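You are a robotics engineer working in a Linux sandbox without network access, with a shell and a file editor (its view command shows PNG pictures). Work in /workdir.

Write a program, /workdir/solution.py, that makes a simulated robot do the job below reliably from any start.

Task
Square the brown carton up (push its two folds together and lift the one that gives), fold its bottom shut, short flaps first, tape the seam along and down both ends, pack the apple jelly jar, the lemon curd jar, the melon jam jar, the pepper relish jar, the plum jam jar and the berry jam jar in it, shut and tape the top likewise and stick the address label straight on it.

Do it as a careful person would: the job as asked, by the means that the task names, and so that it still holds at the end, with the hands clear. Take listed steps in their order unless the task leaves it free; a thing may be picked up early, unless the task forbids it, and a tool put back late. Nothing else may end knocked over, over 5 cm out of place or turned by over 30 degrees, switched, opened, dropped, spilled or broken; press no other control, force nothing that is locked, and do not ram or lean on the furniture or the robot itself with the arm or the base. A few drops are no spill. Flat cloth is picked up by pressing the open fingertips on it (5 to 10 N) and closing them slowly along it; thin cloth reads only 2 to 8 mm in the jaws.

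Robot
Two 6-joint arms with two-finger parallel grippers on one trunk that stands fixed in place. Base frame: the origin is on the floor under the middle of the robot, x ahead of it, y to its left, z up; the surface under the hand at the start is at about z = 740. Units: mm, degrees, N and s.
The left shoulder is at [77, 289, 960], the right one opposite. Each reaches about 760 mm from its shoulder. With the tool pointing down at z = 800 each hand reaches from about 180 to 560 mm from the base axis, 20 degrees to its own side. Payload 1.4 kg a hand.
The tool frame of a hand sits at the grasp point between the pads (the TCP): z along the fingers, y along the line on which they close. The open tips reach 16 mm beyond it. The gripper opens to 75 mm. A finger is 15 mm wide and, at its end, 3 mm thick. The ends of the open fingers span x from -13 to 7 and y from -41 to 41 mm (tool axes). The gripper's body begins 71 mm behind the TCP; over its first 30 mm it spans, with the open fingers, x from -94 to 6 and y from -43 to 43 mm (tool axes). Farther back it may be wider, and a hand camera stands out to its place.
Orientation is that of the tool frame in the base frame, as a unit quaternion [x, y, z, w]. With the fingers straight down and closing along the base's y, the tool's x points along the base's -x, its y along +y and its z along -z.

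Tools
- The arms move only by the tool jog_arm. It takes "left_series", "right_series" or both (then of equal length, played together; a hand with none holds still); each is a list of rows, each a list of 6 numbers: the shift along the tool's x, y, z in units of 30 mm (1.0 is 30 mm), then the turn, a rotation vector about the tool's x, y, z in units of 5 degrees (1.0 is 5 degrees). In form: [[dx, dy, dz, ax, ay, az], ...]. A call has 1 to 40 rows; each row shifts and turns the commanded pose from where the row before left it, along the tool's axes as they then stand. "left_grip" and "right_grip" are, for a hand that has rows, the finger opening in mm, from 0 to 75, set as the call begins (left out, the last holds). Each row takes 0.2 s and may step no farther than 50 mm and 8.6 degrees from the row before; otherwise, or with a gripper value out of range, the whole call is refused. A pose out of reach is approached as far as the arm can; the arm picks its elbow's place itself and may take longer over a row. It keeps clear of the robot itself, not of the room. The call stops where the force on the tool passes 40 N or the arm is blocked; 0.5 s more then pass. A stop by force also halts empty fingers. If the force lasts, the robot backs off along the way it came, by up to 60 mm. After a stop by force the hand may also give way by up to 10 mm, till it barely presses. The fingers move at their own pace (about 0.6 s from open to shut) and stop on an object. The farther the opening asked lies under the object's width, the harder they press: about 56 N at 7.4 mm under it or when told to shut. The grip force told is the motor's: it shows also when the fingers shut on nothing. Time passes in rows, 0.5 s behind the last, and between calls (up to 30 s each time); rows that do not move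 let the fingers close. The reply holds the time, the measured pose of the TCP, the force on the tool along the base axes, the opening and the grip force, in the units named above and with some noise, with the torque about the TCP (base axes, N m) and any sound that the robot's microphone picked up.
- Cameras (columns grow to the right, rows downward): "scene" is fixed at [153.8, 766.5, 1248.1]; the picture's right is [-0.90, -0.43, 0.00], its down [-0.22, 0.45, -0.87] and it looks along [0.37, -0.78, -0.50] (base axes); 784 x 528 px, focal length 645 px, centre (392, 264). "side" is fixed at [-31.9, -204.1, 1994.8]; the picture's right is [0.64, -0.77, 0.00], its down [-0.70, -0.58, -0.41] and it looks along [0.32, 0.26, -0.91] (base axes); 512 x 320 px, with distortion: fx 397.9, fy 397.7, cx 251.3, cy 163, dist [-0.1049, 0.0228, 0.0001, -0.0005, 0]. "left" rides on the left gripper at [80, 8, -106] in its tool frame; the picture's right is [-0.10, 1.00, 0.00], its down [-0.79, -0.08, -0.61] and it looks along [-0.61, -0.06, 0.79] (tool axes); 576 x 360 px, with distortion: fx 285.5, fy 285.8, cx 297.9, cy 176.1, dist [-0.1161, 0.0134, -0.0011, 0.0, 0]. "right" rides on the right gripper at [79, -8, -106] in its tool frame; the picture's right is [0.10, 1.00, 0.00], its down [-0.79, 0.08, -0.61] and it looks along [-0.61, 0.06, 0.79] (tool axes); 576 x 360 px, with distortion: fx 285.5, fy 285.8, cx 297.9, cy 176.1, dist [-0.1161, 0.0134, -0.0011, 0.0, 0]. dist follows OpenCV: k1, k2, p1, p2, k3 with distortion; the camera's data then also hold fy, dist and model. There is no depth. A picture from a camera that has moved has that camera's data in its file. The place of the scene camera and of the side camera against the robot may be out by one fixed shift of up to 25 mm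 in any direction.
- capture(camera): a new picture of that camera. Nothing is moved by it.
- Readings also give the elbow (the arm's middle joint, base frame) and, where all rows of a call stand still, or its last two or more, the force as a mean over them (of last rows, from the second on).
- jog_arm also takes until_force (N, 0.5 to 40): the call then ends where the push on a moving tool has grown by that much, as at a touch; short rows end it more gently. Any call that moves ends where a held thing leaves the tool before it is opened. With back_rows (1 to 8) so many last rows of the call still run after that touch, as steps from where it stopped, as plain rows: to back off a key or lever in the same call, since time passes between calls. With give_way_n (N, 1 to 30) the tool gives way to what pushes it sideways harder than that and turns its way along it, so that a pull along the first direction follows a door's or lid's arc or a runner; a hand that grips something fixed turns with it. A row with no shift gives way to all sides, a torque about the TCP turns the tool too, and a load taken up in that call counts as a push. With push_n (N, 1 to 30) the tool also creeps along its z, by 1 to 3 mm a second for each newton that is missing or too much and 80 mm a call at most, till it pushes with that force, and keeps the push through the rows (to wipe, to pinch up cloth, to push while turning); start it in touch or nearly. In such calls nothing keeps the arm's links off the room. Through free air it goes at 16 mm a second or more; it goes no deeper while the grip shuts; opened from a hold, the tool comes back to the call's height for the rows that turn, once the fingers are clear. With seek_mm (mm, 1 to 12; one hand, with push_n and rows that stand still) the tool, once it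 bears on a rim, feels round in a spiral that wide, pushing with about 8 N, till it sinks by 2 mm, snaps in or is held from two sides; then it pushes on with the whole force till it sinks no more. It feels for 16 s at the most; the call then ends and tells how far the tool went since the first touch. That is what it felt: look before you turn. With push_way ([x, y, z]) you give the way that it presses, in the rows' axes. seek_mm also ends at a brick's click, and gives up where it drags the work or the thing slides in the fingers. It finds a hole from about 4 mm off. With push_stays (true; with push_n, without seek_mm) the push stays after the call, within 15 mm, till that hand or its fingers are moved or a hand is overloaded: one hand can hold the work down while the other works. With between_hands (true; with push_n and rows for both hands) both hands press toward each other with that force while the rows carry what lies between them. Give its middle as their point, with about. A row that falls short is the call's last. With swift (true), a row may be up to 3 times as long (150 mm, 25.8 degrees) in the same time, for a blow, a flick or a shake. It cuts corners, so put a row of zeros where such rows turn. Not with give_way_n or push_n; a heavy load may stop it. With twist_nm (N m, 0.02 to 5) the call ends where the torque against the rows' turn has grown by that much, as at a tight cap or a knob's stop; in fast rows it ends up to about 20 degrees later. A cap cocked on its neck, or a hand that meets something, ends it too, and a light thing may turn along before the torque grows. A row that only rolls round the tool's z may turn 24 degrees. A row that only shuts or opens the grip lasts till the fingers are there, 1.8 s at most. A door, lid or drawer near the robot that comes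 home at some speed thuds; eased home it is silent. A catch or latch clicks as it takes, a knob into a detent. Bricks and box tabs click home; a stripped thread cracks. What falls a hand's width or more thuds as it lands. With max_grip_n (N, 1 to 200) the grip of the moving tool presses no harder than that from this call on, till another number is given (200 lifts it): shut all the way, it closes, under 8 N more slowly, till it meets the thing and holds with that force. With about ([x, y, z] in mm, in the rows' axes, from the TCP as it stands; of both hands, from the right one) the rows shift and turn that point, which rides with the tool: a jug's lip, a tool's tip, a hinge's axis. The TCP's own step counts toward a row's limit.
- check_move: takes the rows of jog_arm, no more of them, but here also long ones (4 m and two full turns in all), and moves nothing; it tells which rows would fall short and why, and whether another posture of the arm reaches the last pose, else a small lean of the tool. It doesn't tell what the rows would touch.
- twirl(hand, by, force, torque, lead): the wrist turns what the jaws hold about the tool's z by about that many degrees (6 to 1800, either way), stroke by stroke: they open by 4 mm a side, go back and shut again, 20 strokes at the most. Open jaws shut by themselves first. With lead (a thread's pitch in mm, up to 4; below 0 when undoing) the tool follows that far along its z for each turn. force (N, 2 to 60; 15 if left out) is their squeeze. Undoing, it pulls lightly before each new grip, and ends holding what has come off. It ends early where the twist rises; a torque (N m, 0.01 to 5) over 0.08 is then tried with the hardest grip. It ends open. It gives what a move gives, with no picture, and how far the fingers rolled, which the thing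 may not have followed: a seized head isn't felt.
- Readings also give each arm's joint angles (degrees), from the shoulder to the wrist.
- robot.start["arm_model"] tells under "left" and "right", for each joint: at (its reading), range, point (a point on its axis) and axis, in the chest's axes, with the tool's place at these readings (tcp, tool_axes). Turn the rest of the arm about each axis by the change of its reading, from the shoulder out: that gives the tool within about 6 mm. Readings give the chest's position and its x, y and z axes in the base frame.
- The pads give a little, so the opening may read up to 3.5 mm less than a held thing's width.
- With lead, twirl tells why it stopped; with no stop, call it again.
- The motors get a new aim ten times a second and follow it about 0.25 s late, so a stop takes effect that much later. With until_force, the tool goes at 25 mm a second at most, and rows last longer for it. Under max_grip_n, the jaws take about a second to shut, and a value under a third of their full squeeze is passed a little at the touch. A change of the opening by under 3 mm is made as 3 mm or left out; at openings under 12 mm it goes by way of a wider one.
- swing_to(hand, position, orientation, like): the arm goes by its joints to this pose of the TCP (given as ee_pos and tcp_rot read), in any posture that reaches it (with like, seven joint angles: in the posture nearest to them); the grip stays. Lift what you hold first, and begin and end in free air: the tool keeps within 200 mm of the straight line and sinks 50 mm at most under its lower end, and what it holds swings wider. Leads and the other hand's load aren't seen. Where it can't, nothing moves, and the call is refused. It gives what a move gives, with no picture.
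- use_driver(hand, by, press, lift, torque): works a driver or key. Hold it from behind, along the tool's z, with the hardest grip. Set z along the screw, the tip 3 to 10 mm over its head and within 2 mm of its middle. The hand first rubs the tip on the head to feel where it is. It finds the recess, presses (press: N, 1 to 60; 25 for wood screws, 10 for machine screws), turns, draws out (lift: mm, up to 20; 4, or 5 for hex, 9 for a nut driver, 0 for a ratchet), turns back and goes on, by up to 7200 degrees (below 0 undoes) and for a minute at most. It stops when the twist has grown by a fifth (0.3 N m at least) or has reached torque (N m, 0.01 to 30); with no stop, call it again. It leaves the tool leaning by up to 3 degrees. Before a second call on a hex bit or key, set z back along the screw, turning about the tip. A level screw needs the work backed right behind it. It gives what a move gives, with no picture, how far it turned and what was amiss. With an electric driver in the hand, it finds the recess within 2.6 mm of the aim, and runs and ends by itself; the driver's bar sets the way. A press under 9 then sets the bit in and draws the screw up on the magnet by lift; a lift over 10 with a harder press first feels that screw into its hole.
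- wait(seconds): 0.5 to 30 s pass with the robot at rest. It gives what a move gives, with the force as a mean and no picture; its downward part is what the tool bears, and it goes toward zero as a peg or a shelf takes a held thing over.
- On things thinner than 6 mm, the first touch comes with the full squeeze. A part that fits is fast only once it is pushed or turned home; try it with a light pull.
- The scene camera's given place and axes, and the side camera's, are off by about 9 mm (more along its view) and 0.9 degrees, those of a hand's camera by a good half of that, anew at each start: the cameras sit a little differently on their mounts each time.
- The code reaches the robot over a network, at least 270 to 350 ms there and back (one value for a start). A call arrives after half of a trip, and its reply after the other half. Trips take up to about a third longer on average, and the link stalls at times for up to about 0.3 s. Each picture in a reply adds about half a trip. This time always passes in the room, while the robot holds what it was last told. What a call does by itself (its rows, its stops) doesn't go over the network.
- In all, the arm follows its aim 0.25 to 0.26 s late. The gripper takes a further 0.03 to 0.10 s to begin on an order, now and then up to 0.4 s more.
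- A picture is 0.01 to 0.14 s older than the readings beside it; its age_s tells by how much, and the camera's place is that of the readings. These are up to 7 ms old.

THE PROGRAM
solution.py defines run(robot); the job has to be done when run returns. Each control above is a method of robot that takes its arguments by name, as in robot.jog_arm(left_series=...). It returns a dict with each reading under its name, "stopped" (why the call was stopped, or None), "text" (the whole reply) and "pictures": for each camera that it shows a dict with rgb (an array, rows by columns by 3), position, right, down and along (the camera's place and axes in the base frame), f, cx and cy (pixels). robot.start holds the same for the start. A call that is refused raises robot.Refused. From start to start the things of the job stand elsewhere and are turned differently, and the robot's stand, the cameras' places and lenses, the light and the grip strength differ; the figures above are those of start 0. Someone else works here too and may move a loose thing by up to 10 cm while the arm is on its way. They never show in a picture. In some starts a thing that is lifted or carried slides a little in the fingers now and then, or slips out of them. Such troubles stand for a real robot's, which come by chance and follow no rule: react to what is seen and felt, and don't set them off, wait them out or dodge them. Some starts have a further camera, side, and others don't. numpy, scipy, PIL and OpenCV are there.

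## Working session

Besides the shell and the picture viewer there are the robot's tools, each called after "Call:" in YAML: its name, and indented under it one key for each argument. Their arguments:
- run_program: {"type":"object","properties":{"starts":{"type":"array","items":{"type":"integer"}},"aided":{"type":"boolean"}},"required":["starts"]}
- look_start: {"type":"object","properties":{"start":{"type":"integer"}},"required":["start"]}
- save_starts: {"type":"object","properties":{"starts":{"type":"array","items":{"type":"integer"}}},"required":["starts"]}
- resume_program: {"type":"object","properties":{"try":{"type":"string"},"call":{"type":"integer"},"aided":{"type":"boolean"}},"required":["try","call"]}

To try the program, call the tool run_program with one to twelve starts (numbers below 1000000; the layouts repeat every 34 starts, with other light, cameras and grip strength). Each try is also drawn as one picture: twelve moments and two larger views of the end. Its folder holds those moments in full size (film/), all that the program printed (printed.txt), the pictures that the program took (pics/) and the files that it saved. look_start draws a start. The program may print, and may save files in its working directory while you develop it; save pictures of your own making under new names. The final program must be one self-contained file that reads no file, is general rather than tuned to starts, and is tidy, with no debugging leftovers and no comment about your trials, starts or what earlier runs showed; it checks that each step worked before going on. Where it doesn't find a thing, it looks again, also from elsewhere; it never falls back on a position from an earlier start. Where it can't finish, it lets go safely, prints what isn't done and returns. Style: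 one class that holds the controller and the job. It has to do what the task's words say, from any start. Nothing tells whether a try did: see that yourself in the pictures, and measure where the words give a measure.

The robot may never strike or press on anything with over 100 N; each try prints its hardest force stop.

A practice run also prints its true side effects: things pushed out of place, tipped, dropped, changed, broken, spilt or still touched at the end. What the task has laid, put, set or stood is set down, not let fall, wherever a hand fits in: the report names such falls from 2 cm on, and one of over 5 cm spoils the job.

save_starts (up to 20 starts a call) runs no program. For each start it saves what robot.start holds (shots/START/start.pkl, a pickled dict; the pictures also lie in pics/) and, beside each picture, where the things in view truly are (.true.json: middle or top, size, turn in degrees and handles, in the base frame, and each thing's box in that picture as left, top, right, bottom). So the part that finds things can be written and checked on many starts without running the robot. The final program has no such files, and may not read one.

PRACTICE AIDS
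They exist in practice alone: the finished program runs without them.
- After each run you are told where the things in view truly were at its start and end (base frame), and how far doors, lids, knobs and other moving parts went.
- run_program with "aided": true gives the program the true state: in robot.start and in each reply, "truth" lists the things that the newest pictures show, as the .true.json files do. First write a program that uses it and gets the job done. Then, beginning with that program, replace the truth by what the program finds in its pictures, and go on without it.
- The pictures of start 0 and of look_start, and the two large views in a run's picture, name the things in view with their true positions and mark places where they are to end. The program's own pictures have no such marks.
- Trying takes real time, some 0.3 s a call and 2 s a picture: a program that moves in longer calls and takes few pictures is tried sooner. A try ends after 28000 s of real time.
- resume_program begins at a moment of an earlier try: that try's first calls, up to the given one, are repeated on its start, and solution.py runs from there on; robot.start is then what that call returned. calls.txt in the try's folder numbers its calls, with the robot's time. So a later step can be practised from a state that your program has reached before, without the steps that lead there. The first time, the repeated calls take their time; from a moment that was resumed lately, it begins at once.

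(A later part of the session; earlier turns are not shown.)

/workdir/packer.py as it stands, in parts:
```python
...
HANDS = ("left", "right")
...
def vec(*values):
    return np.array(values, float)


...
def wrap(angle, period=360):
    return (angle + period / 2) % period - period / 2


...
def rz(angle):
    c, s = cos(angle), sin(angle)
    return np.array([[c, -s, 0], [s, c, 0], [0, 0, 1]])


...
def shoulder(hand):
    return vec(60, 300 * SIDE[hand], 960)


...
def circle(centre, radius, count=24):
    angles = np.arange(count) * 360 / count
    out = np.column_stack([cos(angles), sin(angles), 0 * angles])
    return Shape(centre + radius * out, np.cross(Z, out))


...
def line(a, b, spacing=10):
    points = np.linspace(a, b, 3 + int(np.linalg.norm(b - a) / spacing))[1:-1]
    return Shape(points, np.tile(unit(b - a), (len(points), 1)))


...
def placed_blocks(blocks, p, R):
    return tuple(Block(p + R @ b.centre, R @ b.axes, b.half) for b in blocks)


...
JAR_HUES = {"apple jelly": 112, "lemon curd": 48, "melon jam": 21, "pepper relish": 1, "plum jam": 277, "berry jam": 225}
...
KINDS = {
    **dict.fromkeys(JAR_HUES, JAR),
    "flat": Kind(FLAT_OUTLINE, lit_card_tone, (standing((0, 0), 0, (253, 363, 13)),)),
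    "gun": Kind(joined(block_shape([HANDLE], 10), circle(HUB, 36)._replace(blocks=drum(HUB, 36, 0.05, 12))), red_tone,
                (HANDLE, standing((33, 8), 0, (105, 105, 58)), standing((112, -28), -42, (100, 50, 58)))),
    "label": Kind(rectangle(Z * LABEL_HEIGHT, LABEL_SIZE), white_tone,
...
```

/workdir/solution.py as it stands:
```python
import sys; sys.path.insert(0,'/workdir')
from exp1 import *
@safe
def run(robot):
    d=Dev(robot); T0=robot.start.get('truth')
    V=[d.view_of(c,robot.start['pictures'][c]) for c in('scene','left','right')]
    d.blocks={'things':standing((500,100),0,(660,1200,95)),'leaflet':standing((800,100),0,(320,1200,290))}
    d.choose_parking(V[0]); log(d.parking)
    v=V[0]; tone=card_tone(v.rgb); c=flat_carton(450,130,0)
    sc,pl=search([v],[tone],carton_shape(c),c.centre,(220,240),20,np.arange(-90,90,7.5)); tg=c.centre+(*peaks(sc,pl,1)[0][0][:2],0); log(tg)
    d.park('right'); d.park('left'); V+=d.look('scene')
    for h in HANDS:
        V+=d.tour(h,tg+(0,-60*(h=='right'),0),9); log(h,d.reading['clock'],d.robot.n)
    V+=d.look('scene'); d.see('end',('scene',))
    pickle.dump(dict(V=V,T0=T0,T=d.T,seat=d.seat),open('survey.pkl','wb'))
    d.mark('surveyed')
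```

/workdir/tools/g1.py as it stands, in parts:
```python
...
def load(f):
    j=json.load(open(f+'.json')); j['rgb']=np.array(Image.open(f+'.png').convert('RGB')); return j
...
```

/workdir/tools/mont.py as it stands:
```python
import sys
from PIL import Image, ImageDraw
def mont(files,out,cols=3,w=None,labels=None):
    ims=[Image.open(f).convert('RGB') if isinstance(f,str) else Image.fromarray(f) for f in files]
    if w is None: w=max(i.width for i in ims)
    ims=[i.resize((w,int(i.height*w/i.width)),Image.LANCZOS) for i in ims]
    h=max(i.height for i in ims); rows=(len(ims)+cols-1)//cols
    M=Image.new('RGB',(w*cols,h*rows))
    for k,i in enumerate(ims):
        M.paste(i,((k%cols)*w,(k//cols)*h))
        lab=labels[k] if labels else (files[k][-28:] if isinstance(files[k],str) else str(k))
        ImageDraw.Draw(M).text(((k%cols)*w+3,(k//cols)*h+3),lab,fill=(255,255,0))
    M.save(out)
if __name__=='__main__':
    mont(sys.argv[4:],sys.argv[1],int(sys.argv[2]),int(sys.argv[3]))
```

```bash
cd /workdir; for r in 054 055 056 057 059 063 064 069 070; do echo "=== $r"; tail -n +3 runs/${r}_start0/solution.py; done
```

```text
=== 054
@safe
def run(robot):
    d=Dev(robot,'050_start0/back'); c,e,n,a=boxof(d)
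    def long(h,out,p,y=0,t=50,az=60,**k):
        return flapway(c,out,a,77,51.5,p,aimed(-SIDE[h]*az,t,-e*SIDE[h]),side=-e*SIDE[h]*y,r=np.interp(p,[60,90],[64,55]),**k)
    hold=long(L,n,90,y=35,t=22,az=70,F=7,off=-1); log(margin(L,[hold]))
    d.go(L,hold,step=6); d.see('upright'); hold=d.way[L]
    w=long(R,-n,0,y=20,off=20); d.go(R,Way(w.p+[0,-100,50],w.R),w,exact=True,grip=0)
    log(force(d,L),hold.force); d.robot.spy=lambda kw,r:(d.spy(kw,r),r['stopped'] and log(r['stopped']))
    for p in (0,8,18,30,50,70,85,92):
        w=long(R,-n,p,y=20,t=np.interp(p,[30,90],[50,30]),F=min(6,p/3),off=-1); f=-a*9-n*(w.force@n)*.7
        d.move({R:[w],L:[hold._replace(force=f)]},step=6); d.see(p); log('      F',force(d,L),force(d,R))
    d.mark('flat')
=== 055
@safe
def run(robot):
    d=Dev(robot,'054_start0/flat'); c,e,n,a=boxof(d)
    def long(h,out,p,y=0,t=50,az=60,**k):
        return flapway(c,out,a,77,51.5,p,aimed(-SIDE[h]*az,t,-e*SIDE[h]),side=-e*SIDE[h]*y,r=np.interp(p,[60,90],[64,55]),**k)
    d.go(R,long(R,-n,65,y=25,t=38,F=4)); d.see('R65')
    d.go(L,long(L,n,70,y=40,t=22,az=70,F=2),long(L,n,45,y=50,t=22,az=70),step=6); d.go(L,d.shifted(L,[0,90,50]),place([330,400,1000],lean(0,15))); d.see('L free')
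    d.go(R,long(R,-n,80,y=25,t=30,F=5),long(R,-n,90,y=25,t=25,F=6),step=6); d.see('R90')
    d.go(R,long(R,-n,70,y=25,t=30,F=2),long(R,-n,45,y=25,t=30),step=6); d.go(R,d.shifted(R,[0,-20,50])); d.see('R free',('scene','side')); d.mark('half'); c,e,n,a=boxof(d)
    O=turn(n*-30)@frame(-a,n)
    if O[:,0]@e<0: O=O@rz(180)
    if O[:,2]@e>0: O=turn(n*60)@O
    def strad(h,F=0): return place(c+a*(53.5+h)+e*80,O,-a*F)
    log(O,margin(R,[strad(70),strad(0)]))
    d.go(R,strad(75),exact=True,grip=60); d.see('above',('scene','right'))
    for h,F in((45,1),(30,3),(15,6),(5,9),(0,11)): d.go(R,strad(h,F),step=5); d.see(h); log('      F',force(d,R))
    d.mark('straddle')
    c=np.array([404,452,769.]); G=rz(5); p=c+G@[-70,-17,-4]; O=G@DOWN; com=vec(-90,17,0)
    d.swing({L:Way(p+Z*110,O)},grip={L:75}); d.go(L,Way(p+Z*50,O),exact=True); d.go(L,Way(p,O),step=10); log(d.grip(L,0)); d.holding=L
    d.load[L]=(3.8,com); d.go(L,Way(p+Z*25,O),step=8); d.cap('left'); log(d.T['red tape gun'])
    roll=c+G@[33,8,0]; G=rz(-40); c=roll-G@[33,8,0]; p=c+G@[-70,-17,-4]; O=G@DOWN
    d.go(L,Way(p+Z*25,O)); d.load[L]=(0,com); d.go(L,Way(p,O),step=5); d.holding=None; d.grip(L,75); d.go(L,Way(p+Z*110,O)); d.cap('left'); t=d.T['red tape gun']; log(t)
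    c=np.array(t['centre']); G=rz(t['yaw']); T=ry(-15)@DOWN@rz(180); O=G@T; p=c+G@[-65,-17,-8]; log(margin(L,[Way(p,O),Way(p+Z*110,O)]))
    d.swing({L:Way(p+Z*110,O)}); d.go(L,Way(p+Z*50,O),exact=True); d.go(L,Way(p,O),step=10); log(d.grip(L,0)); d.holding=L; d.cap('left'); t=d.T['red tape gun']; log(t)
    P,Q=d.pose(L); c=np.array(t['centre']); G=rz(t['yaw']); d.gunR=Q.T@G; d.roller=Q.T@(c+G@[141.5,-50.5,0]-P); d.load[L]=(3.8,Q.T@(c+G@[20,0,0]-P))
    d.go(L,Way(p+Z*150,O),step=10); d.cap('left','scene'); log(d.T['red tape gun'],d.gunR,d.roller); d.mark('gun')
=== 056
@safe
def run(robot):
    d=Dev(robot,'055_start0/gun')
    d.go(R,d.shifted(R,[0,0,20]),d.shifted(R,[10,-70,45]),step=8)
    def gun(p,az,lam,F=NONE): return place(p,gunR(az,lam)@d.gunR.T,F,d.roller)
    w=gun([330,330,960],100,15); log(margin(L,[w]))
    d.swing({L:w}); d.see('hang',('scene','side','left')); c,e,n,a=boxof(d); log(d.T['red tape gun'],gun_true(d.T,gunR(100,15)))
    def long(h,out,p,y=0,t=50,az=60,**k):
        return flapway(c,out,a,77,51.5,p,aimed(-SIDE[h]*az,t,-e*SIDE[h]),side=-e*SIDE[h]*y,r=62,**k)
    w=long(R,-n,40,y=20,t=35,off=15); d.go(R,Way(w.p+[0,-110,20],w.R),w,exact=True,grip=0)
    for p,F in((50,2),(65,4),(80,7),(92,9)): d.go(R,long(R,-n,p,y=20,t=30,F=F),step=6); d.see(p); log('      F',force(d,R))
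    d.go(R,long(R,-n,70,y=20,t=30,F=2),long(R,-n,45,y=20,t=35),step=6); d.go(R,d.shifted(R,[0,-20,20])); d.see('R free',('scene','side')); c,e,n,a=boxof(d)
    O=frame(-a*cos(45)-e*sin(45),n)
    if O[:,0]@e<0: O=O@rz(180)
    def strad(h,F=0): return place(c+a*(53.5+h)+e*85,O,-a*F)
    log(O,margin(R,[strad(62),strad(0)]))
    d.go(R,strad(62),exact=True,grip=75); d.see('above',('scene','right'))
    for h,F in((40,1),(28,4),(15,7),(5,9),(0,11)): d.go(R,strad(h,F),step=5); d.see(h); log('      F',force(d,R))
    d.mark('straddle')
=== 057
@safe
def run(robot):
    d=Dev(robot,'056_start0/straddle'); c,e,n,a=boxof(d); az=atan(-e[1],-e[0])
    def at(s,h,lam,F=NONE): return gunway(d,L,c-e*s+a*h,az,lam,F)
    def see(t,cams=('scene',)): d.see(t,cams); gunlog(d,L,c,e,n,a)
    log([margin(L,[at(s,66,20)]) for s in(-100,20,100)])
    d.go(L,at(150,110,20),at(25,90,20),exact=True); see('above',('scene','side','left'))
    d.go(L,at(25,66,20,-a*6),step=5); see('down',('scene','left'))
    for s in (45,70,95):
        d.go(L,at(s,66,20,-a*6-e*1),step=5); see(s,('scene','left'))
    d.mark('end')
    d.go(L,at(112,62,35,-a*4+e*2),at(119,50,50,e*4),step=4); see('edge')
    for h in (30,10,-10): d.go(L,at(119,h,60,e*4),step=5); see(h)
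    d.go(L,at(150,-10,60),step=5); see('off',('scene','side','left'))
    d.go(L,at(200,40,40),step=5); see('away',('scene','side','left'))
=== 059
@safe
def run(robot):
    d=Dev(robot,'057_start0/end'); c,e,n,a=boxof(d); az=atan(-e[1],-e[0])
    def at(s,h,lam,F=NONE): return gunway(d,L,c-e*s+a*h,az,lam,F)
    def see(t,cams=('scene',)): d.see(t,cams); gunlog(d,L,c,e,n,a)
    d.go(L,at(150,45,25),at(150,25,50),step=6,exact=True); gunfix(d,L); see('out')
    d.go(L,at(135,32,50),step=4,exact=True); gunfix(d,L); see('near'); d.mark('near')
    for s in (124,120,116,112): d.go(L,at(s,32,50),step=3); see(s)
    d.go(L,at(112,15,50),step=3); see('down')
    d.go(L,at(135,15,50),step=3); see('off'); 
    for f in (1,2,3.5):
        d.go(L,at(120,35,50),at(120,35,50,e*f),step=4); see(('F',f)); d.go(L,at(120,10,50,e*f),step=4); see(('F',f)); d.go(L,at(135,10,50),step=4); see('off')
    d.mark('low')
    for lam in (35,20,5,-10): d.go(L,at(135,10,lam),step=4); see(('lam',lam))
    for s in (160,185,210,240): d.go(L,at(s,10,10),step=4); see(('s',s))
=== 063
@safe
def run(robot):
    d=Dev(robot,'059_start0/low'); c,e,n,a=boxof(d); az=atan(-e[1],-e[0])
    def at(s,h,lam,F=NONE,y=0): return gunway(d,L,c-e*s+a*h+n*y,az,lam,F)
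    def see(t,cams=('scene',)): d.see(t,cams); gunlog(d,L,c,e,n,a)
    d.go(L,at(230,30,30),at(260,110,15),step=10); see('snap',('scene','side'))
    d.go(R,d.shifted(R,[0,0,0]),d.shifted(R,[0,-10,60]),step=8)
    O=lean(az-102,73,-100)
    def hold(h,F=NONE): return place(c-e*5-n*57+a*(54+h),O,F)
    log(margin(R,[hold(60),hold(0)])); d.swing({R:hold(70)},grip={R:0}); d.go(R,hold(25),exact=True); d.go(R,hold(0,-a*2),step=5); w=lean_on(d,R,hold(0,-a*3),2); w=lean_on(d,R,w._replace(force=-a*9)); see('hold',('scene','side')); log(force(d,R),d.point(R)-c,w.p+w.R@w.at-c)
    hold=w
    d.go(L,at(150,110,15,y=15),at(0,100,15,y=15),at(-150,100,10)); d.go(L,at(-145,10,10),exact=True); gunfix(d,L); d.go(L,at(-135,8,10),exact=True); see('near',('scene','side')); d.mark('near')
    def both(w,**k): d.move({L:[w],R:[hold._replace(force=-a*9-e*(w.force@e)*.5)]},**k)
    both(at(-121,8,10,-e*1.5),step=3); see('touch')
    both(at(-121,8,10,-e*4.5),step=3); see('press')
    both(at(-121,25,10,-e*4.5),step=3); see('up')
    both(at(-121,42,10,-e*4.5),step=3); see('up')
    both(at(-123,42,10),step=3); d.go(L,at(-128,74,14),at(-100,74,18),step=5); see('over',('scene','side'))
    d.go(L,at(-97,65,18,-a*2),at(-97,65,18,-a*5),step=3); see('top')
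    for s in (-50,0,50,88): d.go(L,at(s,65,18,-a*5),step=6); see(s)
    d.go(L,at(92,67,18),at(105,75,25),at(130,70,40),at(132,38,50),step=5); see('round')
    both(at(121,36,50,e*1.5),step=3); both(at(121,36,50,e*4.5),step=3); see('press'); both(at(121,8,50,e*4.5),step=3); see('down'); both(at(123,8,50),step=3)
    d.go(L,at(230,30,30),at(260,110,15),step=10); see('snap',('scene','side'))
    d.go(R,d.shifted(R,[0,0,0]),d.shifted(R,[0,0,60]),step=8); d.swing({R:place([330,-250,1000],lean(20,35))}); see('free',('scene','side','right')); d.mark('taped')
=== 064
@safe
def run(robot):
    d=Dev(robot,'063_start0/taped')
    G=rz(-41); T=ry(-15)@DOWN@rz(180); p=vec(398,463,769)+G@[-65,-17,-8]; O=G@T
    d.swing({L:Way(p+Z*130,O)}); d.go(L,Way(p+Z*20,O),exact=True); d.load[L]=(0,NONE); d.go(L,Way(p,O),step=4); d.holding=None; d.grip(L,75); d.go(L,Way(p+Z*130,O)); d.see('gun down',('scene','left')); log(d.T['red tape gun'])
    d.swing({L:place([350,330,960],lean(-40,35))}); d.mark('nogun')
    for k in (0,1):
        d.see('look',('scene','side')); c,e,n,a=boxof(d); e=unit(e*[1,1,0]); log(c,e,a)
        P=c-a*(0,20)[k]
        log([margin(h,[sq(h,P,e,58)]) for h in HANDS])
        d.move({h:[Way(w.p+Z*40,w.R),w] for h in HANDS for w in [sq(h,P,e,58,off=30)]},grip={L:40,R:40}); d.settle(L,R)
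        d.move({h:[sq(h,P,e,58,off=3),sq(h,P,e,58,F=4.5)] for h in HANDS},step=4); d.see('squeeze'); log([(d.point(h)-P,force(d,h)) for h in HANDS])
        Q=vec(410,40,(819,814)[k]); top=(902,872)[k]
        def at(t,z,F=4.5):
            az=atan(e[1],e[0])*(1-t)-90*t; M=P*(1-t)+Q*t; M[2]=z
            return {h:[sq(h,M,rz(az)[:,0],58-90*t,F=F)] for h in HANDS}
        for t,z in ((0,P[2]+20),(.2,top),(.45,top+5),(.7,top-10),(1,Q[2]+15),(1,Q[2]-4)):
            d.move(at(t,z),step=8,swing=3); d.see((t,z)); log([force(d,h) for h in HANDS])
        d.move(at(1,Q[2]-2,0),step=4); d.move({h:[sq(h,Q,-Y,-32,off=30),sq(h,Q+Z*50,-Y,0,off=50)] for h in HANDS},step=8); d.see('free'); d.mark(f'flip{k}')
=== 069
@safe
def run(robot):
    d=Dev(robot,'065_start0/flip0')
    for k,(b0,b1,half) in enumerate(((62,-28,(126.5,53.5,77)),(62,-28,None))):
        d.see('look',('scene','side')); c,e,n,a=boxof(d); e=unit(e*[1,1,0]); log(c,e,a)
        P=c-n*15 if k==0 else c-a*22
        pts=np.array([c+n*i*77+a*j for i in(-1,1) for j in(53.5,-126.5)])-P; m=cross(Z,e); pts=np.column_stack([pts@m,pts[:,2]])
        d.move({h:[sq(h,P+Z*20,e,b0/2,off=35),sq(h,P,e,b0,off=20)] for h in HANDS},grip={L:50,R:50}); d.settle(L,R)
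        d.move({h:[sq(h,P,e,b0,off=5),sq(h,P,e,b0,F=8,off=1)] for h in HANDS},step=4); d.see('squeeze'); log([(d.point(h)-P,force(d,h)) for h in HANDS])
        Q=vec(440,0,0)
        def at(t,up,F=8,off=1):
            az=atan(e[1],e[0])*(1-t)-90*t; M=P*(1-t)+Q*t; M[2]=740+up-(pts[:,1]*cos(90*t)-pts[:,0]*sin(90*t)).min()
            return {h:[sq(h,M,rz(az)[:,0],b0+(b1-b0)*t,F=F,off=off)] for h in HANDS}
        def seq(*l): return {h:sum((x[h] for x in l),[]) for h in HANDS}
        d.move(at(0,12),step=6); d.see('up')
        for t0 in (0,.5):
            d.move(seq(*[at(t,12) for t in np.arange(.1,.55,.1)+t0]),step=8,swing=3); d.see(t0+.5); log([(d.point(h),force(d,h)) for h in HANDS])
        d.move(at(1,-3),step=4); d.see('down')
        d.move(seq(at(1,-2,0,4),at(1,0,0,20),at(1,30,0,40)),step=8); d.see('free'); d.mark(f'flip{k+1}')
=== 070
@safe
def run(robot):
    d=Dev(robot,'069_start0/flip1')
    for k,(b0,b1) in ((1,(58,-32)),):
        d.see('look',('scene','side')); c,e,n,a=boxof(d); e=unit(e*[1,1,0]); log(c,e,a)
        P=c-n*15 if k==0 else c-a*22
        pts=np.array([c+n*i*77+a*j for i in(-1,1) for j in(53.5,-126.5)])-P; m=cross(Z,e); pts=np.column_stack([pts@m,pts[:,2]])
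        d.move({h:[sq(h,P+Z*20,e,b0/2,off=35),sq(h,P,e,b0,off=20)] for h in HANDS},grip={L:50,R:50}); d.settle(L,R)
        d.move({h:[sq(h,P,e,b0,off=5),sq(h,P,e,b0,F=8,off=1)] for h in HANDS},step=4); d.see('squeeze'); log([(d.point(h)-P,force(d,h)) for h in HANDS])
        Q=vec(400,50,0)
        def at(t,up,F=8,off=1):
            s=min(1,2*t); az=atan(e[1],e[0])*(1-s)-90*s; M=P*(1-s)+Q*s; M[2]=740+up-(pts[:,1]*cos(90*t)-pts[:,0]*sin(90*t)).min()
            return {h:[sq(h,M,rz(az)[:,0],b0+(b1-b0)*t,F=F,off=off)] for h in HANDS}
        def seq(*l): return {h:sum((x[h] for x in l),[]) for h in HANDS}
        d.move(at(0,12),step=6); d.see('up')
        for t0 in (0,.5):
            d.move(seq(*[at(t,12) for t in np.arange(.1,.55,.1)+t0]),step=8,swing=3); d.see(t0+.5); log([(d.point(h),force(d,h)) for h in HANDS])
        d.move(at(1,-3),step=4); d.see('down')
        d.move(seq(at(1,-2,0,4),at(1,0,0,20),at(1,60,0,40)),step=8); d.see('free')
        d.move({h:[place([380,50+SIDE[h]*260,960],tl(h,10))] for h in HANDS}); d.see('up',('scene','side')); d.mark(f'flip{k+1}')
```

```bash
cd /workdir; cat tools/sub.py
```

```text
def sub(p,*pairs):
    p='/workdir/'+p; s=open(p).read()
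    for a,b in pairs:
        assert a in s,(p,a); s=s.replace(a,b)
    open(p,'w').write(s)
def cut(p,a,b,new):
    "replace from the start of a up to the start of b (None: end of file)"
    p='/workdir/'+p; s=open(p).read(); i=s.index(a); j=s.index(b,i+1) if b else len(s); open(p,'w').write(s[:i]+new+s[j:])
```

```bash
cd /workdir; for r in 076 077 078 080; do echo "=== $r"; tail -n +3 runs/${r}_start0/solution.py; done; cat tools/vt.py; cat tmp/v16.py
```

```text
=== 076
@safe
def run(robot):
    d=Dev(robot,'074_start0/peeled'); d.trim[R][:]=0
    E=vec(493,-159,806); O=flat(0,33); log(margin(R,[place(E,O),place(E-X*30,O),place(E-X*40+Z*80,O)]))
    d.go(R,place(E-X*40+Z*80,O),place(E-X*30,O),grip=44,exact=True); d.cap('right','scene'); log(d.point(R))
    d.go(R,place(E+X*14,O),step=6); d.cap('right','scene'); log(d.point(R),d.grip(R,0),d.point(R)); d.cap('right','scene'); d.mark('pinch')
    for v in ((14,0,12),(5,0,20),(-20,0,30),(-40,0,50),(-50,0,90),(-50,0,130)):
        d.go(R,place(E+v,O),step=5); d.cap('right','scene'); log(v,d.T['address label'],force(d,R),d.opening(R))
    d.mark('peeled')
=== 077
@safe
def run(robot):
    d=Dev(robot,'076_start0/peeled'); d.see('look',('scene','side')); c,e,n,a=boxof(d); e=unit(e*[1,1,0]); n=cross(Z,e); c[2]=919.5; log(c,e,n)
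    az=atan(-e[1],-e[0])
    def at(s,h,p=33): return place(c+e*s+n*32+Z*h,flat(az,p))
    def show(tag,cams=('scene','right')):
        d.cap(*cams); t=d.T['address label']; r=np.array(t['centre'])-c; q=d.point(R)-c; log(tag,'label',vec(r@e,r@n,r[2]),t['yaw'],t['tilt'],t['foot_top_z'],'tip',vec(q@e,q@n,q[2]),force(d,R))
    log(margin(R,[at(37,90),at(37,5)]))
    d.go(R,place([440,-140,1010],flat(20,33))); d.swing({R:at(20,90)}); d.settle(R); show('above')
    d.go(R,at(20,70),exact=True); show('70'); d.mark('above')
    for s,h in ((20,58),(26,45),(34,25),(37,8)): d.go(R,at(s,h),step=5); show((s,h))
    d.mark('laid')
    d.grip(R,12); show('open'); d.go(R,at(55,12),step=4); show('back'); d.go(R,at(90,40),step=6); show('away',('scene','right','side')); d.mark('free')
=== 078
@safe
def run(robot):
    d=Dev(robot,'077_start0/laid'); d.see('look',('scene','side')); c,e,n,a=boxof(d); e=unit(e*[1,1,0]); n=cross(Z,e); c[2]=919.5; log(c,e,n)
    az=atan(-e[1],-e[0])
    def at(s,h,p=33): return place(c+e*s+n*32+Z*h,flat(az,p))
    def show(tag,cams=('scene','right')):
        d.cap(*cams); t=d.T['address label']; r=np.array(t['centre'])-c; q=d.point(R)-c; log(tag,'label',vec(r@e,r@n,r[2]),t['yaw'],t['tilt'],t['foot_top_z'],'tip',vec(q@e,q@n,q[2]),force(d,R),force(d,L),d.T['brown carton']['centre'])
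    O=aimed(-70,20,-e)
    def pr(s,h,F=0,m=32): return place(c+e*s+n*m+Z*h,O,-Z*F)
    log(margin(L,[pr(-40,50),pr(0,0)]))
    d.swing({L:pr(-45,60)},grip={L:0}); d.go(L,pr(-40,25),exact=True); d.go(L,pr(-40,0,4),pr(-40,0,8),step=5); show('far')
    d.go(L,pr(-40,15),pr(-8,25),pr(-8,0,4),pr(-8,0,9),step=5); show('mid'); d.mark('held')
    d.grip(R,10); show('open')
    for s,h in ((50,10),(65,10),(80,12),(100,20),(130,40)): d.go(R,at(s,h),step=4); show((s,h))
    d.go(L,pr(-8,25),pr(38,25),pr(38,0,4),pr(38,0,8),step=5); show('near'); d.go(L,pr(38,25),pr(-60,70),step=8)
    show('away',('scene','right','side')); d.mark('free')
=== 080
@safe
def run(robot):
    d=Dev(robot,'071_start0/moved')
    d.see('look',('scene','side')); world(d)
    for name,s,t,m,phi in (('berry',-72,40,-23,-13),('plum',-72,40,28,18),('bend',0,0,0,0),('melon',66,5,-23,-13),('pepper',66,5,28,18),('lemon',-2,12,-23,-13),('apple',-2,12,28,18)):
        c,e,n,a=boxof(d); e=unit(e*[1,1,0]); n=cross(Z,e); az=atan(-e[1],-e[0])
        if name=='bend':
            def tip(p,F=0,off=0):
                u=Z*cos(p)+e*sin(p); w=e*cos(p)-Z*sin(p); return place(c+e*106.5+Z*47.5+u*56-w*(9+off),lean(az,5),w*F,at=CORE)
            w=tip(0,off=12); d.travel(R,w._replace(p=w.p+Z*50),grip=0); d.go(R,w)
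            for p in (10,30,60,80,95,105): d.go(R,tip(p,F=p/40),step=6); d.see(p); log(force(d,R))
            d.go(R,*[tip(p) for p in (80,60,40)],step=8); d.go(R,d.shifted(R,Z*60)); d.see('bent',('scene','side')); d.mark('bent'); continue
        key=[q for q in d.T if name in q][0]; t0=time.time(); pickjar2(d,R,key,t)
        def at(s,m,z,t,phi=0,at=JAT): return place(vec(*(c+e*s+n*m)[:2],z),turn(-e*phi*(cross(e,Z)@n))@lean(az,t),at=at)
        def show(tag,cams=('scene',)):
            d.see(tag,cams); q=d.point(R,JAT)-c; j=np.array(d.T[key]['centre'])-boxof(d)[0]; log('    tcp',vec(q@e,q@n,q[2]+c[2]),'F',force(d,R),'jar',vec(j@e,j@n,d.T[key]['centre'][2]),d.T[key]['tilt'],d.T[key]['fresh'],'box',boxof(d)[0]-c)
        world(d,but=[key])
        te=max(t,15); se=min(s,30)+(15 if s<-30 else 0)
        d.travel(R,at(se,0,975,te)); d.go(R,at(se,0,935,te),exact=True)
        d.go(R,at(s,0,850,t),at(s,m,812,t,phi),step=10,exact=True); show('low')
        d.load[R]=(0,JAT); d.go(R,at(s,m,783,t,phi),step=5); show('down'); d.holding=None; d.carried[R]=np.zeros((0,4))
        d.grip(R,60)
        d.go(R,at(s,m,812,t,phi),at(s,0,850,t),step=10); d.cap('right'); d.go(R,at(se,0,935,te),at(se,0,965,te),step=10); show('out',('scene','side')); world(d)
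        log('TIME',time.time()-t0)
    d.mark('packed')
import sys,pickle,time,glob; sys.path.insert(0,'/workdir'); sys.path.insert(0,'/workdir/tools')
from packer import *
from mont import mont
np.set_printoptions(precision=1,suppress=True,linewidth=200)
class Rb:
    def __init__(s,st): s.start=st
def start(s):
    st=pickle.load(open(f'/workdir/shots/{s}/start.pkl','rb')); d=Packer(Rb(st)); return d,[d.view_of(c,st['pictures'][c]) for c in('scene','left','right')]
def draw(v,shape,tone=None,z=1,reach=3):
    im=cv2.resize(v.rgb,None,fx=z,fy=z,interpolation=cv2.INTER_CUBIC); i,o=outline(shape,v); P=shape.points[i]
    for u,k in zip(project(v,P),visible(v,P)): cv2.circle(im,tuple(np.clip((u+.5)*z-.5,-99,9999).round().astype(int)),1,(255,0,255) if k else (0,0,255),-1)
    if tone is not None:
        for u in snap(v,tone,shape,reach)[1]: im[int((u[1]+.5)*z)%im.shape[0],int((u[0]+.5)*z)%im.shape[1]]=(0,255,255)
    return im
SS=(0,3,5,6,8,9,10,13,14,19,23,27)
def survey(s):
    View.__new__.__defaults__=(None,); D=pickle.load(open(f'/workdir/runs/082_start{s}/survey.pkl','rb')); d,_=start(s); T={t['name']:t for t in D['T0']}; T.update(D['T'])
    d.seat=D['seat']; D['V']=[v._replace(state=v.state[0]+droop(v.camera,v.state[0],np.zeros(6))-PLAY*v.state[1]) if v.camera in HANDS else v for v in D['V']]; return d,[v._replace(rgb=np.clip(v.rgb*d.gains[v.camera],0,255).astype(np.uint8),tones={}) for v in D['V']],T
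def calibrated(s):
    d,V,T=survey(s); d.error,flat=pickle.load(open('/workdir/tmp/cal.pkl','rb'))[s]; return d,[d.located(v,d.error) for v in V],T,flat
def ortho(v,c,yaw,z,half,k=2):
    ys,xs=np.mgrid[half[1]:-half[1]:-1/k,-half[0]:half[0]:1/k]; P=np.stack([xs,ys,0*xs],-1)@rz(yaw).T+(*c[:2],z)
    return sample(v.rgb,project(v,P))
import sys; sys.path.insert(0,'/workdir/tmp')
from v15 import *
for s in [int(a) for a in sys.argv[1:]] or SS:
    d,V,T=survey(s); t0=time.time(); N=[]; d.note=lambda n,a,b:N.append(f'{n[0]}{a*100:.0f}/{b*100:.0f}'); W=V[4:-1]
    d.places['flat']=d.candidates('flat',V[:1],vec(450,130,0),(220,240),20,np.arange(-90,90,7.5))[0][0]
    tips=d.calibrate(W); W=[d.located(v,d.error) for v in V[1:3]+W]; t1=time.time()
    ok=[d.find('table edge',W,vec(260,0,0),(150,0)),d.find('leaflet',W,vec(d.places['table edge'][0]+490,130,0),(110,150),np.arange(-24,25,3),12),
        d.find('gun',W,vec(520,430,0),(200,160),np.arange(-40,41,8),12),d.find('label',W,vec(640,-150,0),(180,160),np.arange(-40,41,8),8)]
    J=d.find_jars(W,(500,-50),(320,300)); t2=time.time()
    names=['flat']+[k for k in('gun','label',*JAR_HUES) if k in d.places]
    d.align_scene(V[3],names)
    for r in(7,3): sh=d.bundle(d.edges_in(W+[V[3]],names,r),tips)
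    key={k:k+' jar' for k in JAR_HUES}; key.update(gun='red tape gun',label='address label')
    ks=[k for k in names if key.get(k) in T]; A=np.array([d.places[k][:2] for k in ks]); B=np.array([T[key[k]]['centre'][:2] for k in ks])
    a,b=A-A.mean(0),B-B.mean(0); an=atan((a[:,0]*b[:,1]-a[:,1]*b[:,0]).sum(),(a*b).sum()); E=a@rz(an)[:2,:2].T-b
    print(s,[int(o) for o in ok],len(J),round(sh,2),'edge',d.places['table edge'][0].round(),d.places.get('leaflet'),'err',np.linalg.norm(E,axis=1),'gun',*[np.r_[E[ks.index(k)],d.places[k][2]+an-T[key[k]]['yaw']-o] for k,o in(('gun',0),('label',90)) if k in ks],d.error['scene'],[round(x) for x in(t1-t0,t2-t1,time.time()-t2)],flush=True)
    print('     ',*N)
    pickle.dump((d.error,d.places),open(f'tmp/cal_{s}.pkl','wb'))
```

View /workdir/start0/pics/000_scene.png

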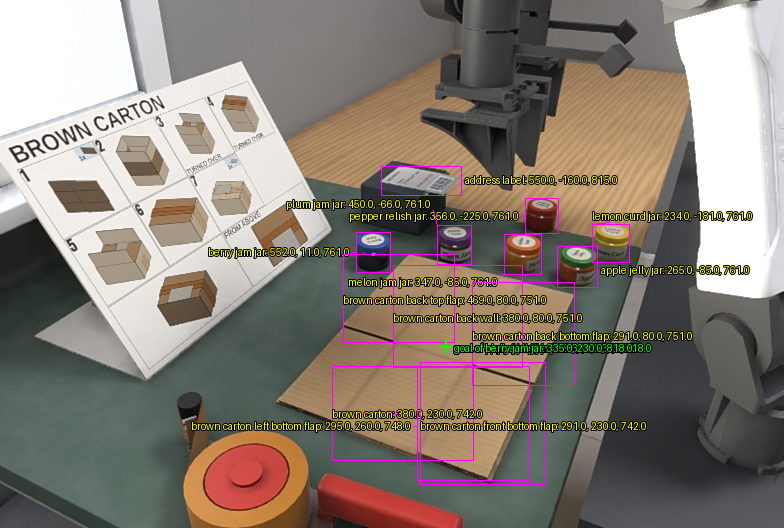

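```bash
cd /workdir; cat > tmp/lay.py <<'E'
import pickle,numpy as np
T=pickle.load(open('/workdir/tmp/truth.pkl','rb'))
print(type(T), list(T)[:3] if isinstance(T,dict) else len(T))
t=T[0]; print(type(t)); 
for k in t: print(k, t[k] if isinstance(t,dict) else '')
E
python3 tmp/lay.py | cut -c1-330; ls tmp | head -100; cat tmp/v15.py
```

```text
<class 'dict'> [0, 1, 2]
<class 'dict'>
brown carton {'name': 'brown carton', 'centre': [380.0, 230.0, 742.0], 'size': [210.0, 101.0, 4.0], 'yaw': -90.0, 'tilt': 0, 'foot_top_z': [740.0, 743.0]}
apple jelly jar {'name': 'apple jelly jar', 'centre': [265.0, -85.0, 761.0], 'size': [51.0, 51.0, 43.0], 'yaw': -99.0, 'tilt': 0, 'foot_top_z': [740.0, 783.0], 'box': [88, 6, 154, 65]}
brown carton inside {'name': 'brown carton inside', 'top': [335.0, 230.0, 818.0], 'size': [198.0, 138.0], 'yaw': -90.0}
lemon curd jar {'name': 'lemon curd jar', 'centre': [234.0, -181.0, 761.0], 'size': [51.0, 51.0, 43.0], 'yaw': -174.0, 'tilt': 0, 'foot_top_z': [740.0, 783.0], 'box': [5, -4, 76, 57]}
melon jam jar {'name': 'melon jam jar', 'centre': [347.0, -85.0, 761.0], 'size': [51.0, 51.0, 43.0], 'yaw': -81.0, 'tilt': 0, 'foot_top_z': [740.0, 783.0], 'box': [122, 77, 177, 129]}
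pepper relish jar {'name': 'pepper relish jar', 'centre': [356.0, -225.0, 761.0], 'size': [51.0, 51.0, 43.0], 'yaw': -9.0, 'tilt': 0, 'foot_top_z': [740.0, 783.0], 'box': [36, 101, 89, 150]}
plum jam jar {'name': 'plum jam jar', 'centre': [450.0, -66.0, 761.0], 'size': [51.0, 51.0, 43.0], 'yaw': -143.0, 'tilt': 0, 'foot_top_z': [740.0, 783.0], 'box': [170, 146, 211, 190]}
berry jam jar {'name': 'berry jam jar', 'centre': [552.0, 11.0, 761.0], 'size': [51.0, 51.0, 43.0], 'yaw': 52.0, 'tilt': 0, 'foot_top_z': [740.0, 783.0], 'box': [242, 195, 276, 234]}
address label {'name': 'address label', 'centre': [550.0, -160.0, 815.0], 'size': [76.0, 114.0, 0.0], 'yaw': -90.0, 'tilt': 0, 'foot_top_z': [814.0, 816.0], 'box': [109, 218, 155, 249]}
brown carton back bottom flap {'name': 'brown carton back bottom flap', 'centre': [291.0, 80.0, 751.0], 'handles': [[261.0, 46.0, 751.0]], 'moves': 'turns', 'axis': [0.0, -1.0, 0.0], 'pivot': [329.0, 80.0, 751.0], 'now': 0.0, 'shut_open': [90.0, 0.0], 'box': [172, -19, 369, 79]}
brown carton back wall {'name': 'brown carton back wall', 'centre': [380.0, 80.0, 751.0], 'moves': 'turns', 'axis': [-1.0, 0.0, 0.0], 'pivot': [380.0, -25.0, 749.0], 'now': 178.0, 'shut_open': [90.0, 0.0], 'box': [191, 53, 372, 150]}
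brown carton right bottom flap {'name': 'brown carton right bottom flap', 'centre': [295.0, 50.0, 744.0], 'handles': [[265.0, 74.0, 744.0]], 'moves': 'turns', 'axis': [0.0, 1.0, -0.03], 'pivot': [333.0, 50.0, 744.0], 'now': -0.0, 'shut_open': [90.0, 0.0]}
brown carton right wall {'name': 'brown carton right wall', 'centre': [380.0, 50.0, 744.0], 'moves': 'turns', 'axis': [-1.0, 0.0, 0.0], 'pivot': [380.0, 125.0, 743.0], 'now': 2.0, 'shut_open': [90.0, 0.0]}
brown carton front bottom flap {'name': 'brown carton front bottom flap', 'centre': [291.0, 230.0, 742.0], 'handles': [[261.0, 264.0, 742.0]], 'moves': 'turns', 'axis': [0.0, 1.0, 0.0], 'pivot': [329.0, 230.0, 742.0], 'now': 0.0, 'shut_open': [90.0, 0.0], 'box': [313, -42, 508, 60]}
brown carton back top flap {'name': 'brown carton back top flap', 'centre': [469.0, 80.0, 751.0], 'handles': [[499.0, 80.0, 751.0]], 'moves': 'turns', 'axis': [0.0, 1.0, 0.0], 'pivot': [431.0, 80.0, 751.0], 'now': 0.0, 'shut_open': [90.0, 0.0], 'box': [223, 132, 367, 192]}
brown carton left bottom flap {'name': 'brown carton left bottom flap', 'centre': [295.0, 260.0, 748.0], 'handles': [[265.0, 236.0, 749.0]], 'moves': 'turns', 'axis': [0.0, -1.0, 0.03], 'pivot': [333.0, 260.0, 748.0], 'now': 0.0, 'shut_open': [90.0, 0.0], 'box': [368, -36, 509, 65]}
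a.txt
add.py
b.txt
cal.pkl
cal_0.pkl
cal_10.pkl
cal_13.pkl
cal_14.pkl
cal_19.pkl
cal_23.pkl
cal_27.pkl
cal_3.pkl
cal_5.pkl
flip.py
hold.py
hold2.py
lay.py
m.png
m2.png
p1.py
p2.py
p3.py
stand.py
t.py
truth.pkl
v1.py
v10.py
v11.py
v12.py
v13.py
v14.py
v15.py
v16.py
v2.py
v3.py
v4.py
v5.py
v6.py
v7.py
v8.py
v9.py
views.pkl
import sys; sys.path.insert(0,'/workdir/tools')
from vt import *
H={}; ims=[]
def gauge(T,flat):
    t=T.get('brown carton'); 
    if not t: return None
    tr=np.r_[np.array(t['centre'][:2])+rz(t['yaw'])[:2,0]*75,t['yaw']+90]
    return lambda g:np.r_[rz(flat[2]-tr[2])[:2,:2]@(np.array(g['centre'][:2])-tr[:2])+flat[:2],g['yaw']+flat[2]-tr[2]]
if __name__=='__main__':
  for s in SS:
    d,V,T,flat=calibrated(s); G=gauge(T,flat)
    if not G: continue
    for k,t in T.items():
        if 'jar' in k:
            c=circle(vec(*G(t)[:2],783),20.5).points
            for v in V[1:-1]:
                if v.camera!='scene' and visible(v,c).all() and np.linalg.norm(v.p-c[0])<450:
                    H.setdefault(k,[]).append(np.median(sample(v.rgb,project(v,c)),0))
    g=G(T['address label']); sh=placed(rectangle(vec(0,0,815),(100,140)),*g)
    v=max([v for v in V[1:-1] if v.camera!='scene'],key=lambda v:visible(v,sh.points).mean()+unit(v.p-sh.points[0])[2]); ims.append(ortho(v,g,g[2]+90,815,(100,70),1.5))
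  for k,a in H.items():
    a=np.array(a); hsv=cv2.cvtColor(a[None].astype(np.uint8),cv2.COLOR_RGB2HSV_FULL)[0]*[360/256,1,1]; hsv[:,0]=wrap(hsv[:,0]-150)+150
    print(k,len(a),np.percentile(hsv,[3,50,97],0).T.ravel())
  mont(ims,'tmp/m.png',6)
```

```bash
cd /workdir; cat > tmp/lay.py <<'E'
import sys; sys.path.insert(0,'/workdir/tools')
from vt import *
T=pickle.load(open('/workdir/tmp/truth.pkl','rb'))
def layout(s):
    t=T[s]; P={}
    for k in JAR_HUES:
        if k+' jar' in t: P[k]=vec(*t[k+' jar']['centre'][:2],0)
    if 'red tape gun' in t: P['gun']=vec(*t['red tape gun']['centre'][:2],t['red tape gun']['yaw'])
    if 'address label' in t: P['label']=vec(*t['address label']['centre'][:2],wrap(t['address label']['yaw']+90))
    if 'brown carton' in t:
        c=t['brown carton']; P['flat']=np.r_[np.array(c['centre'][:2])+rz(c['yaw'])[:2,0]*75,wrap(c['yaw']+90)]
    for k in t:
        if 'leaflet' in k: P['lf']=np.r_[t[k]['centre'][:2],t[k]['yaw']]
    return P
if __name__=='__main__':
  ims=[]
  for s in range(34):
    P=layout(s); im=np.full((400,460,3),255,np.uint8); k=0.4
    px=lambda p:(int((620-p[1])*k),int((1000-p[0])*k))
    for n,p in P.items():
        if n in KINDS:
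            for b in placed_blocks(KINDS[n].solid,vec(*p[:2],0),rz(p[2])):
                c=np.array([px(b.centre+b.axes@(b.half*[u,v,0])) for u,v in((1,1),(1,-1),(-1,-1),(-1,1))]); cv2.polylines(im,[c],True,(0,0,0),1)
        if n=='flat': cv2.line(im,px(p),px(p+rz(p[2])@[-120,0,0]),(255,0,0),2)
        if n=='lf': cv2.circle(im,px(p),5,(0,0,255),-1)
    for x in (200,400,600): cv2.line(im,px((x,620)),px((x,-530)),(200,200,200),1)
    cv2.line(im,px((0,0)),px((1000,0)),(200,200,200),1)
    for h in HANDS: cv2.circle(im,px(shoulder(h)),12,(0,150,0),1)
    cv2.putText(im,str(s),(5,30),0,1,(0,0,0),2); ims.append(im[40:]); print(s,{n[:3]:p.round().astype(int).tolist() for n,p in P.items() if n not in JAR_HUES},len([n for n in P if n in JAR_HUES]))
  mont(ims,'tmp/m.png',6)
E
python3 tmp/lay.py; cat tools/mont.py
```

```text
0 {'lab': [550, -160, 0], 'fla': [380, 155, 0]} 6
1 {'lab': [557, -164, 7], 'fla': [336, 167, 14]} 6
2 {'lab': [600, -117, 4], 'fla': [499, 218, 29]} 6
3 {'lab': [664, -91, 4], 'fla': [494, 229, 83]} 6
4 {'lab': [606, -119, 1], 'fla': [559, 230, 113]} 6
5 {'lab': [662, -61, -3], 'fla': [522, 192, -9]} 6
6 {'lab': [662, -253, -3], 'fla': [441, 96, -91]} 6
7 {'lab': [582, -158, 11], 'fla': [436, 143, -5]} 6
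8 {'lab': [755, -114, -4], 'fla': [540, 201, 9]} 6
9 {'lab': [733, -96, 2], 'fla': [477, 206, 2]} 6
10 {'lab': [600, -181, 13]} 6
11 {'lab': [591, -245, 0]} 6
12 {'lab': [588, -220, 0]} 6
13 {'lab': [637, -102, 26], 'fla': [461, 178, -36]} 6
14 {'lab': [666, -154, 18]} 6
15 {'lab': [674, -254, 14], 'fla': [526, 52, 21]} 6
16 {'lab': [627, -169, 1]} 6
17 {'lab': [666, -114, -3], 'fla': [503, 203, 10]} 6
18 {'lab': [717, -204, -10], 'fla': [519, 82, -15]} 6
19 {'lab': [665, -152, 0], 'fla': [543, 214, 103]} 6
20 {'lab': [601, -248, 6], 'fla': [407, -8, -16]} 6
21 {'lab': [542, -65, 4], 'fla': [350, 202, 23]} 6
22 {'lab': [600, -160, 0], 'fla': [430, 155, 0]} 6
23 {'lab': [646, -161, 1], 'fla': [482, 133, 9]} 6
24 {'lab': [700, -110, 0], 'fla': [530, 205, 0]} 6
25 {'lab': [643, -217, -2], 'fla': [366, 101, 19]} 6
26 {'lab': [661, -192, -17], 'fla': [517, 74, -19]} 6
27 {'lab': [646, -159, 3], 'fla': [453, 179, 178]} 6
28 {'lab': [593, -167, 4], 'fla': [439, 131, -17]} 6
29 {'lab': [639, -79, 5], 'fla': [515, 155, -21]} 6
30 {'lab': [649, -175, -1], 'fla': [486, 70, -30]} 6
31 {'lab': [643, -215, 2]} 6
32 {'lab': [510, -253, 20], 'fla': [430, 55, 0]} 6
33 {'lab': [576, -157, -13]} 6
import sys
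from PIL import Image, ImageDraw
def mont(files,out,cols=3,w=None,labels=None):
    ims=[Image.open(f).convert('RGB') if isinstance(f,str) else Image.fromarray(f) for f in files]
    if w is None: w=max(i.width for i in ims)
    ims=[i.resize((w,int(i.height*w/i.width)),Image.LANCZOS) for i in ims]
    h=max(i.height for i in ims); rows=(len(ims)+cols-1)//cols
    M=Image.new('RGB',(w*cols,h*rows))
    for k,i in enumerate(ims):
        M.paste(i,((k%cols)*w,(k//cols)*h))
        lab=labels[k] if labels else (files[k][-28:] if isinstance(files[k],str) else str(k))
        ImageDraw.Draw(M).text(((k%cols)*w+3,(k//cols)*h+3),lab,fill=(255,255,0))
    M.save(out)
if __name__=='__main__':
    mont(sys.argv[4:],sys.argv[1],int(sys.argv[2]),int(sys.argv[3]))
```

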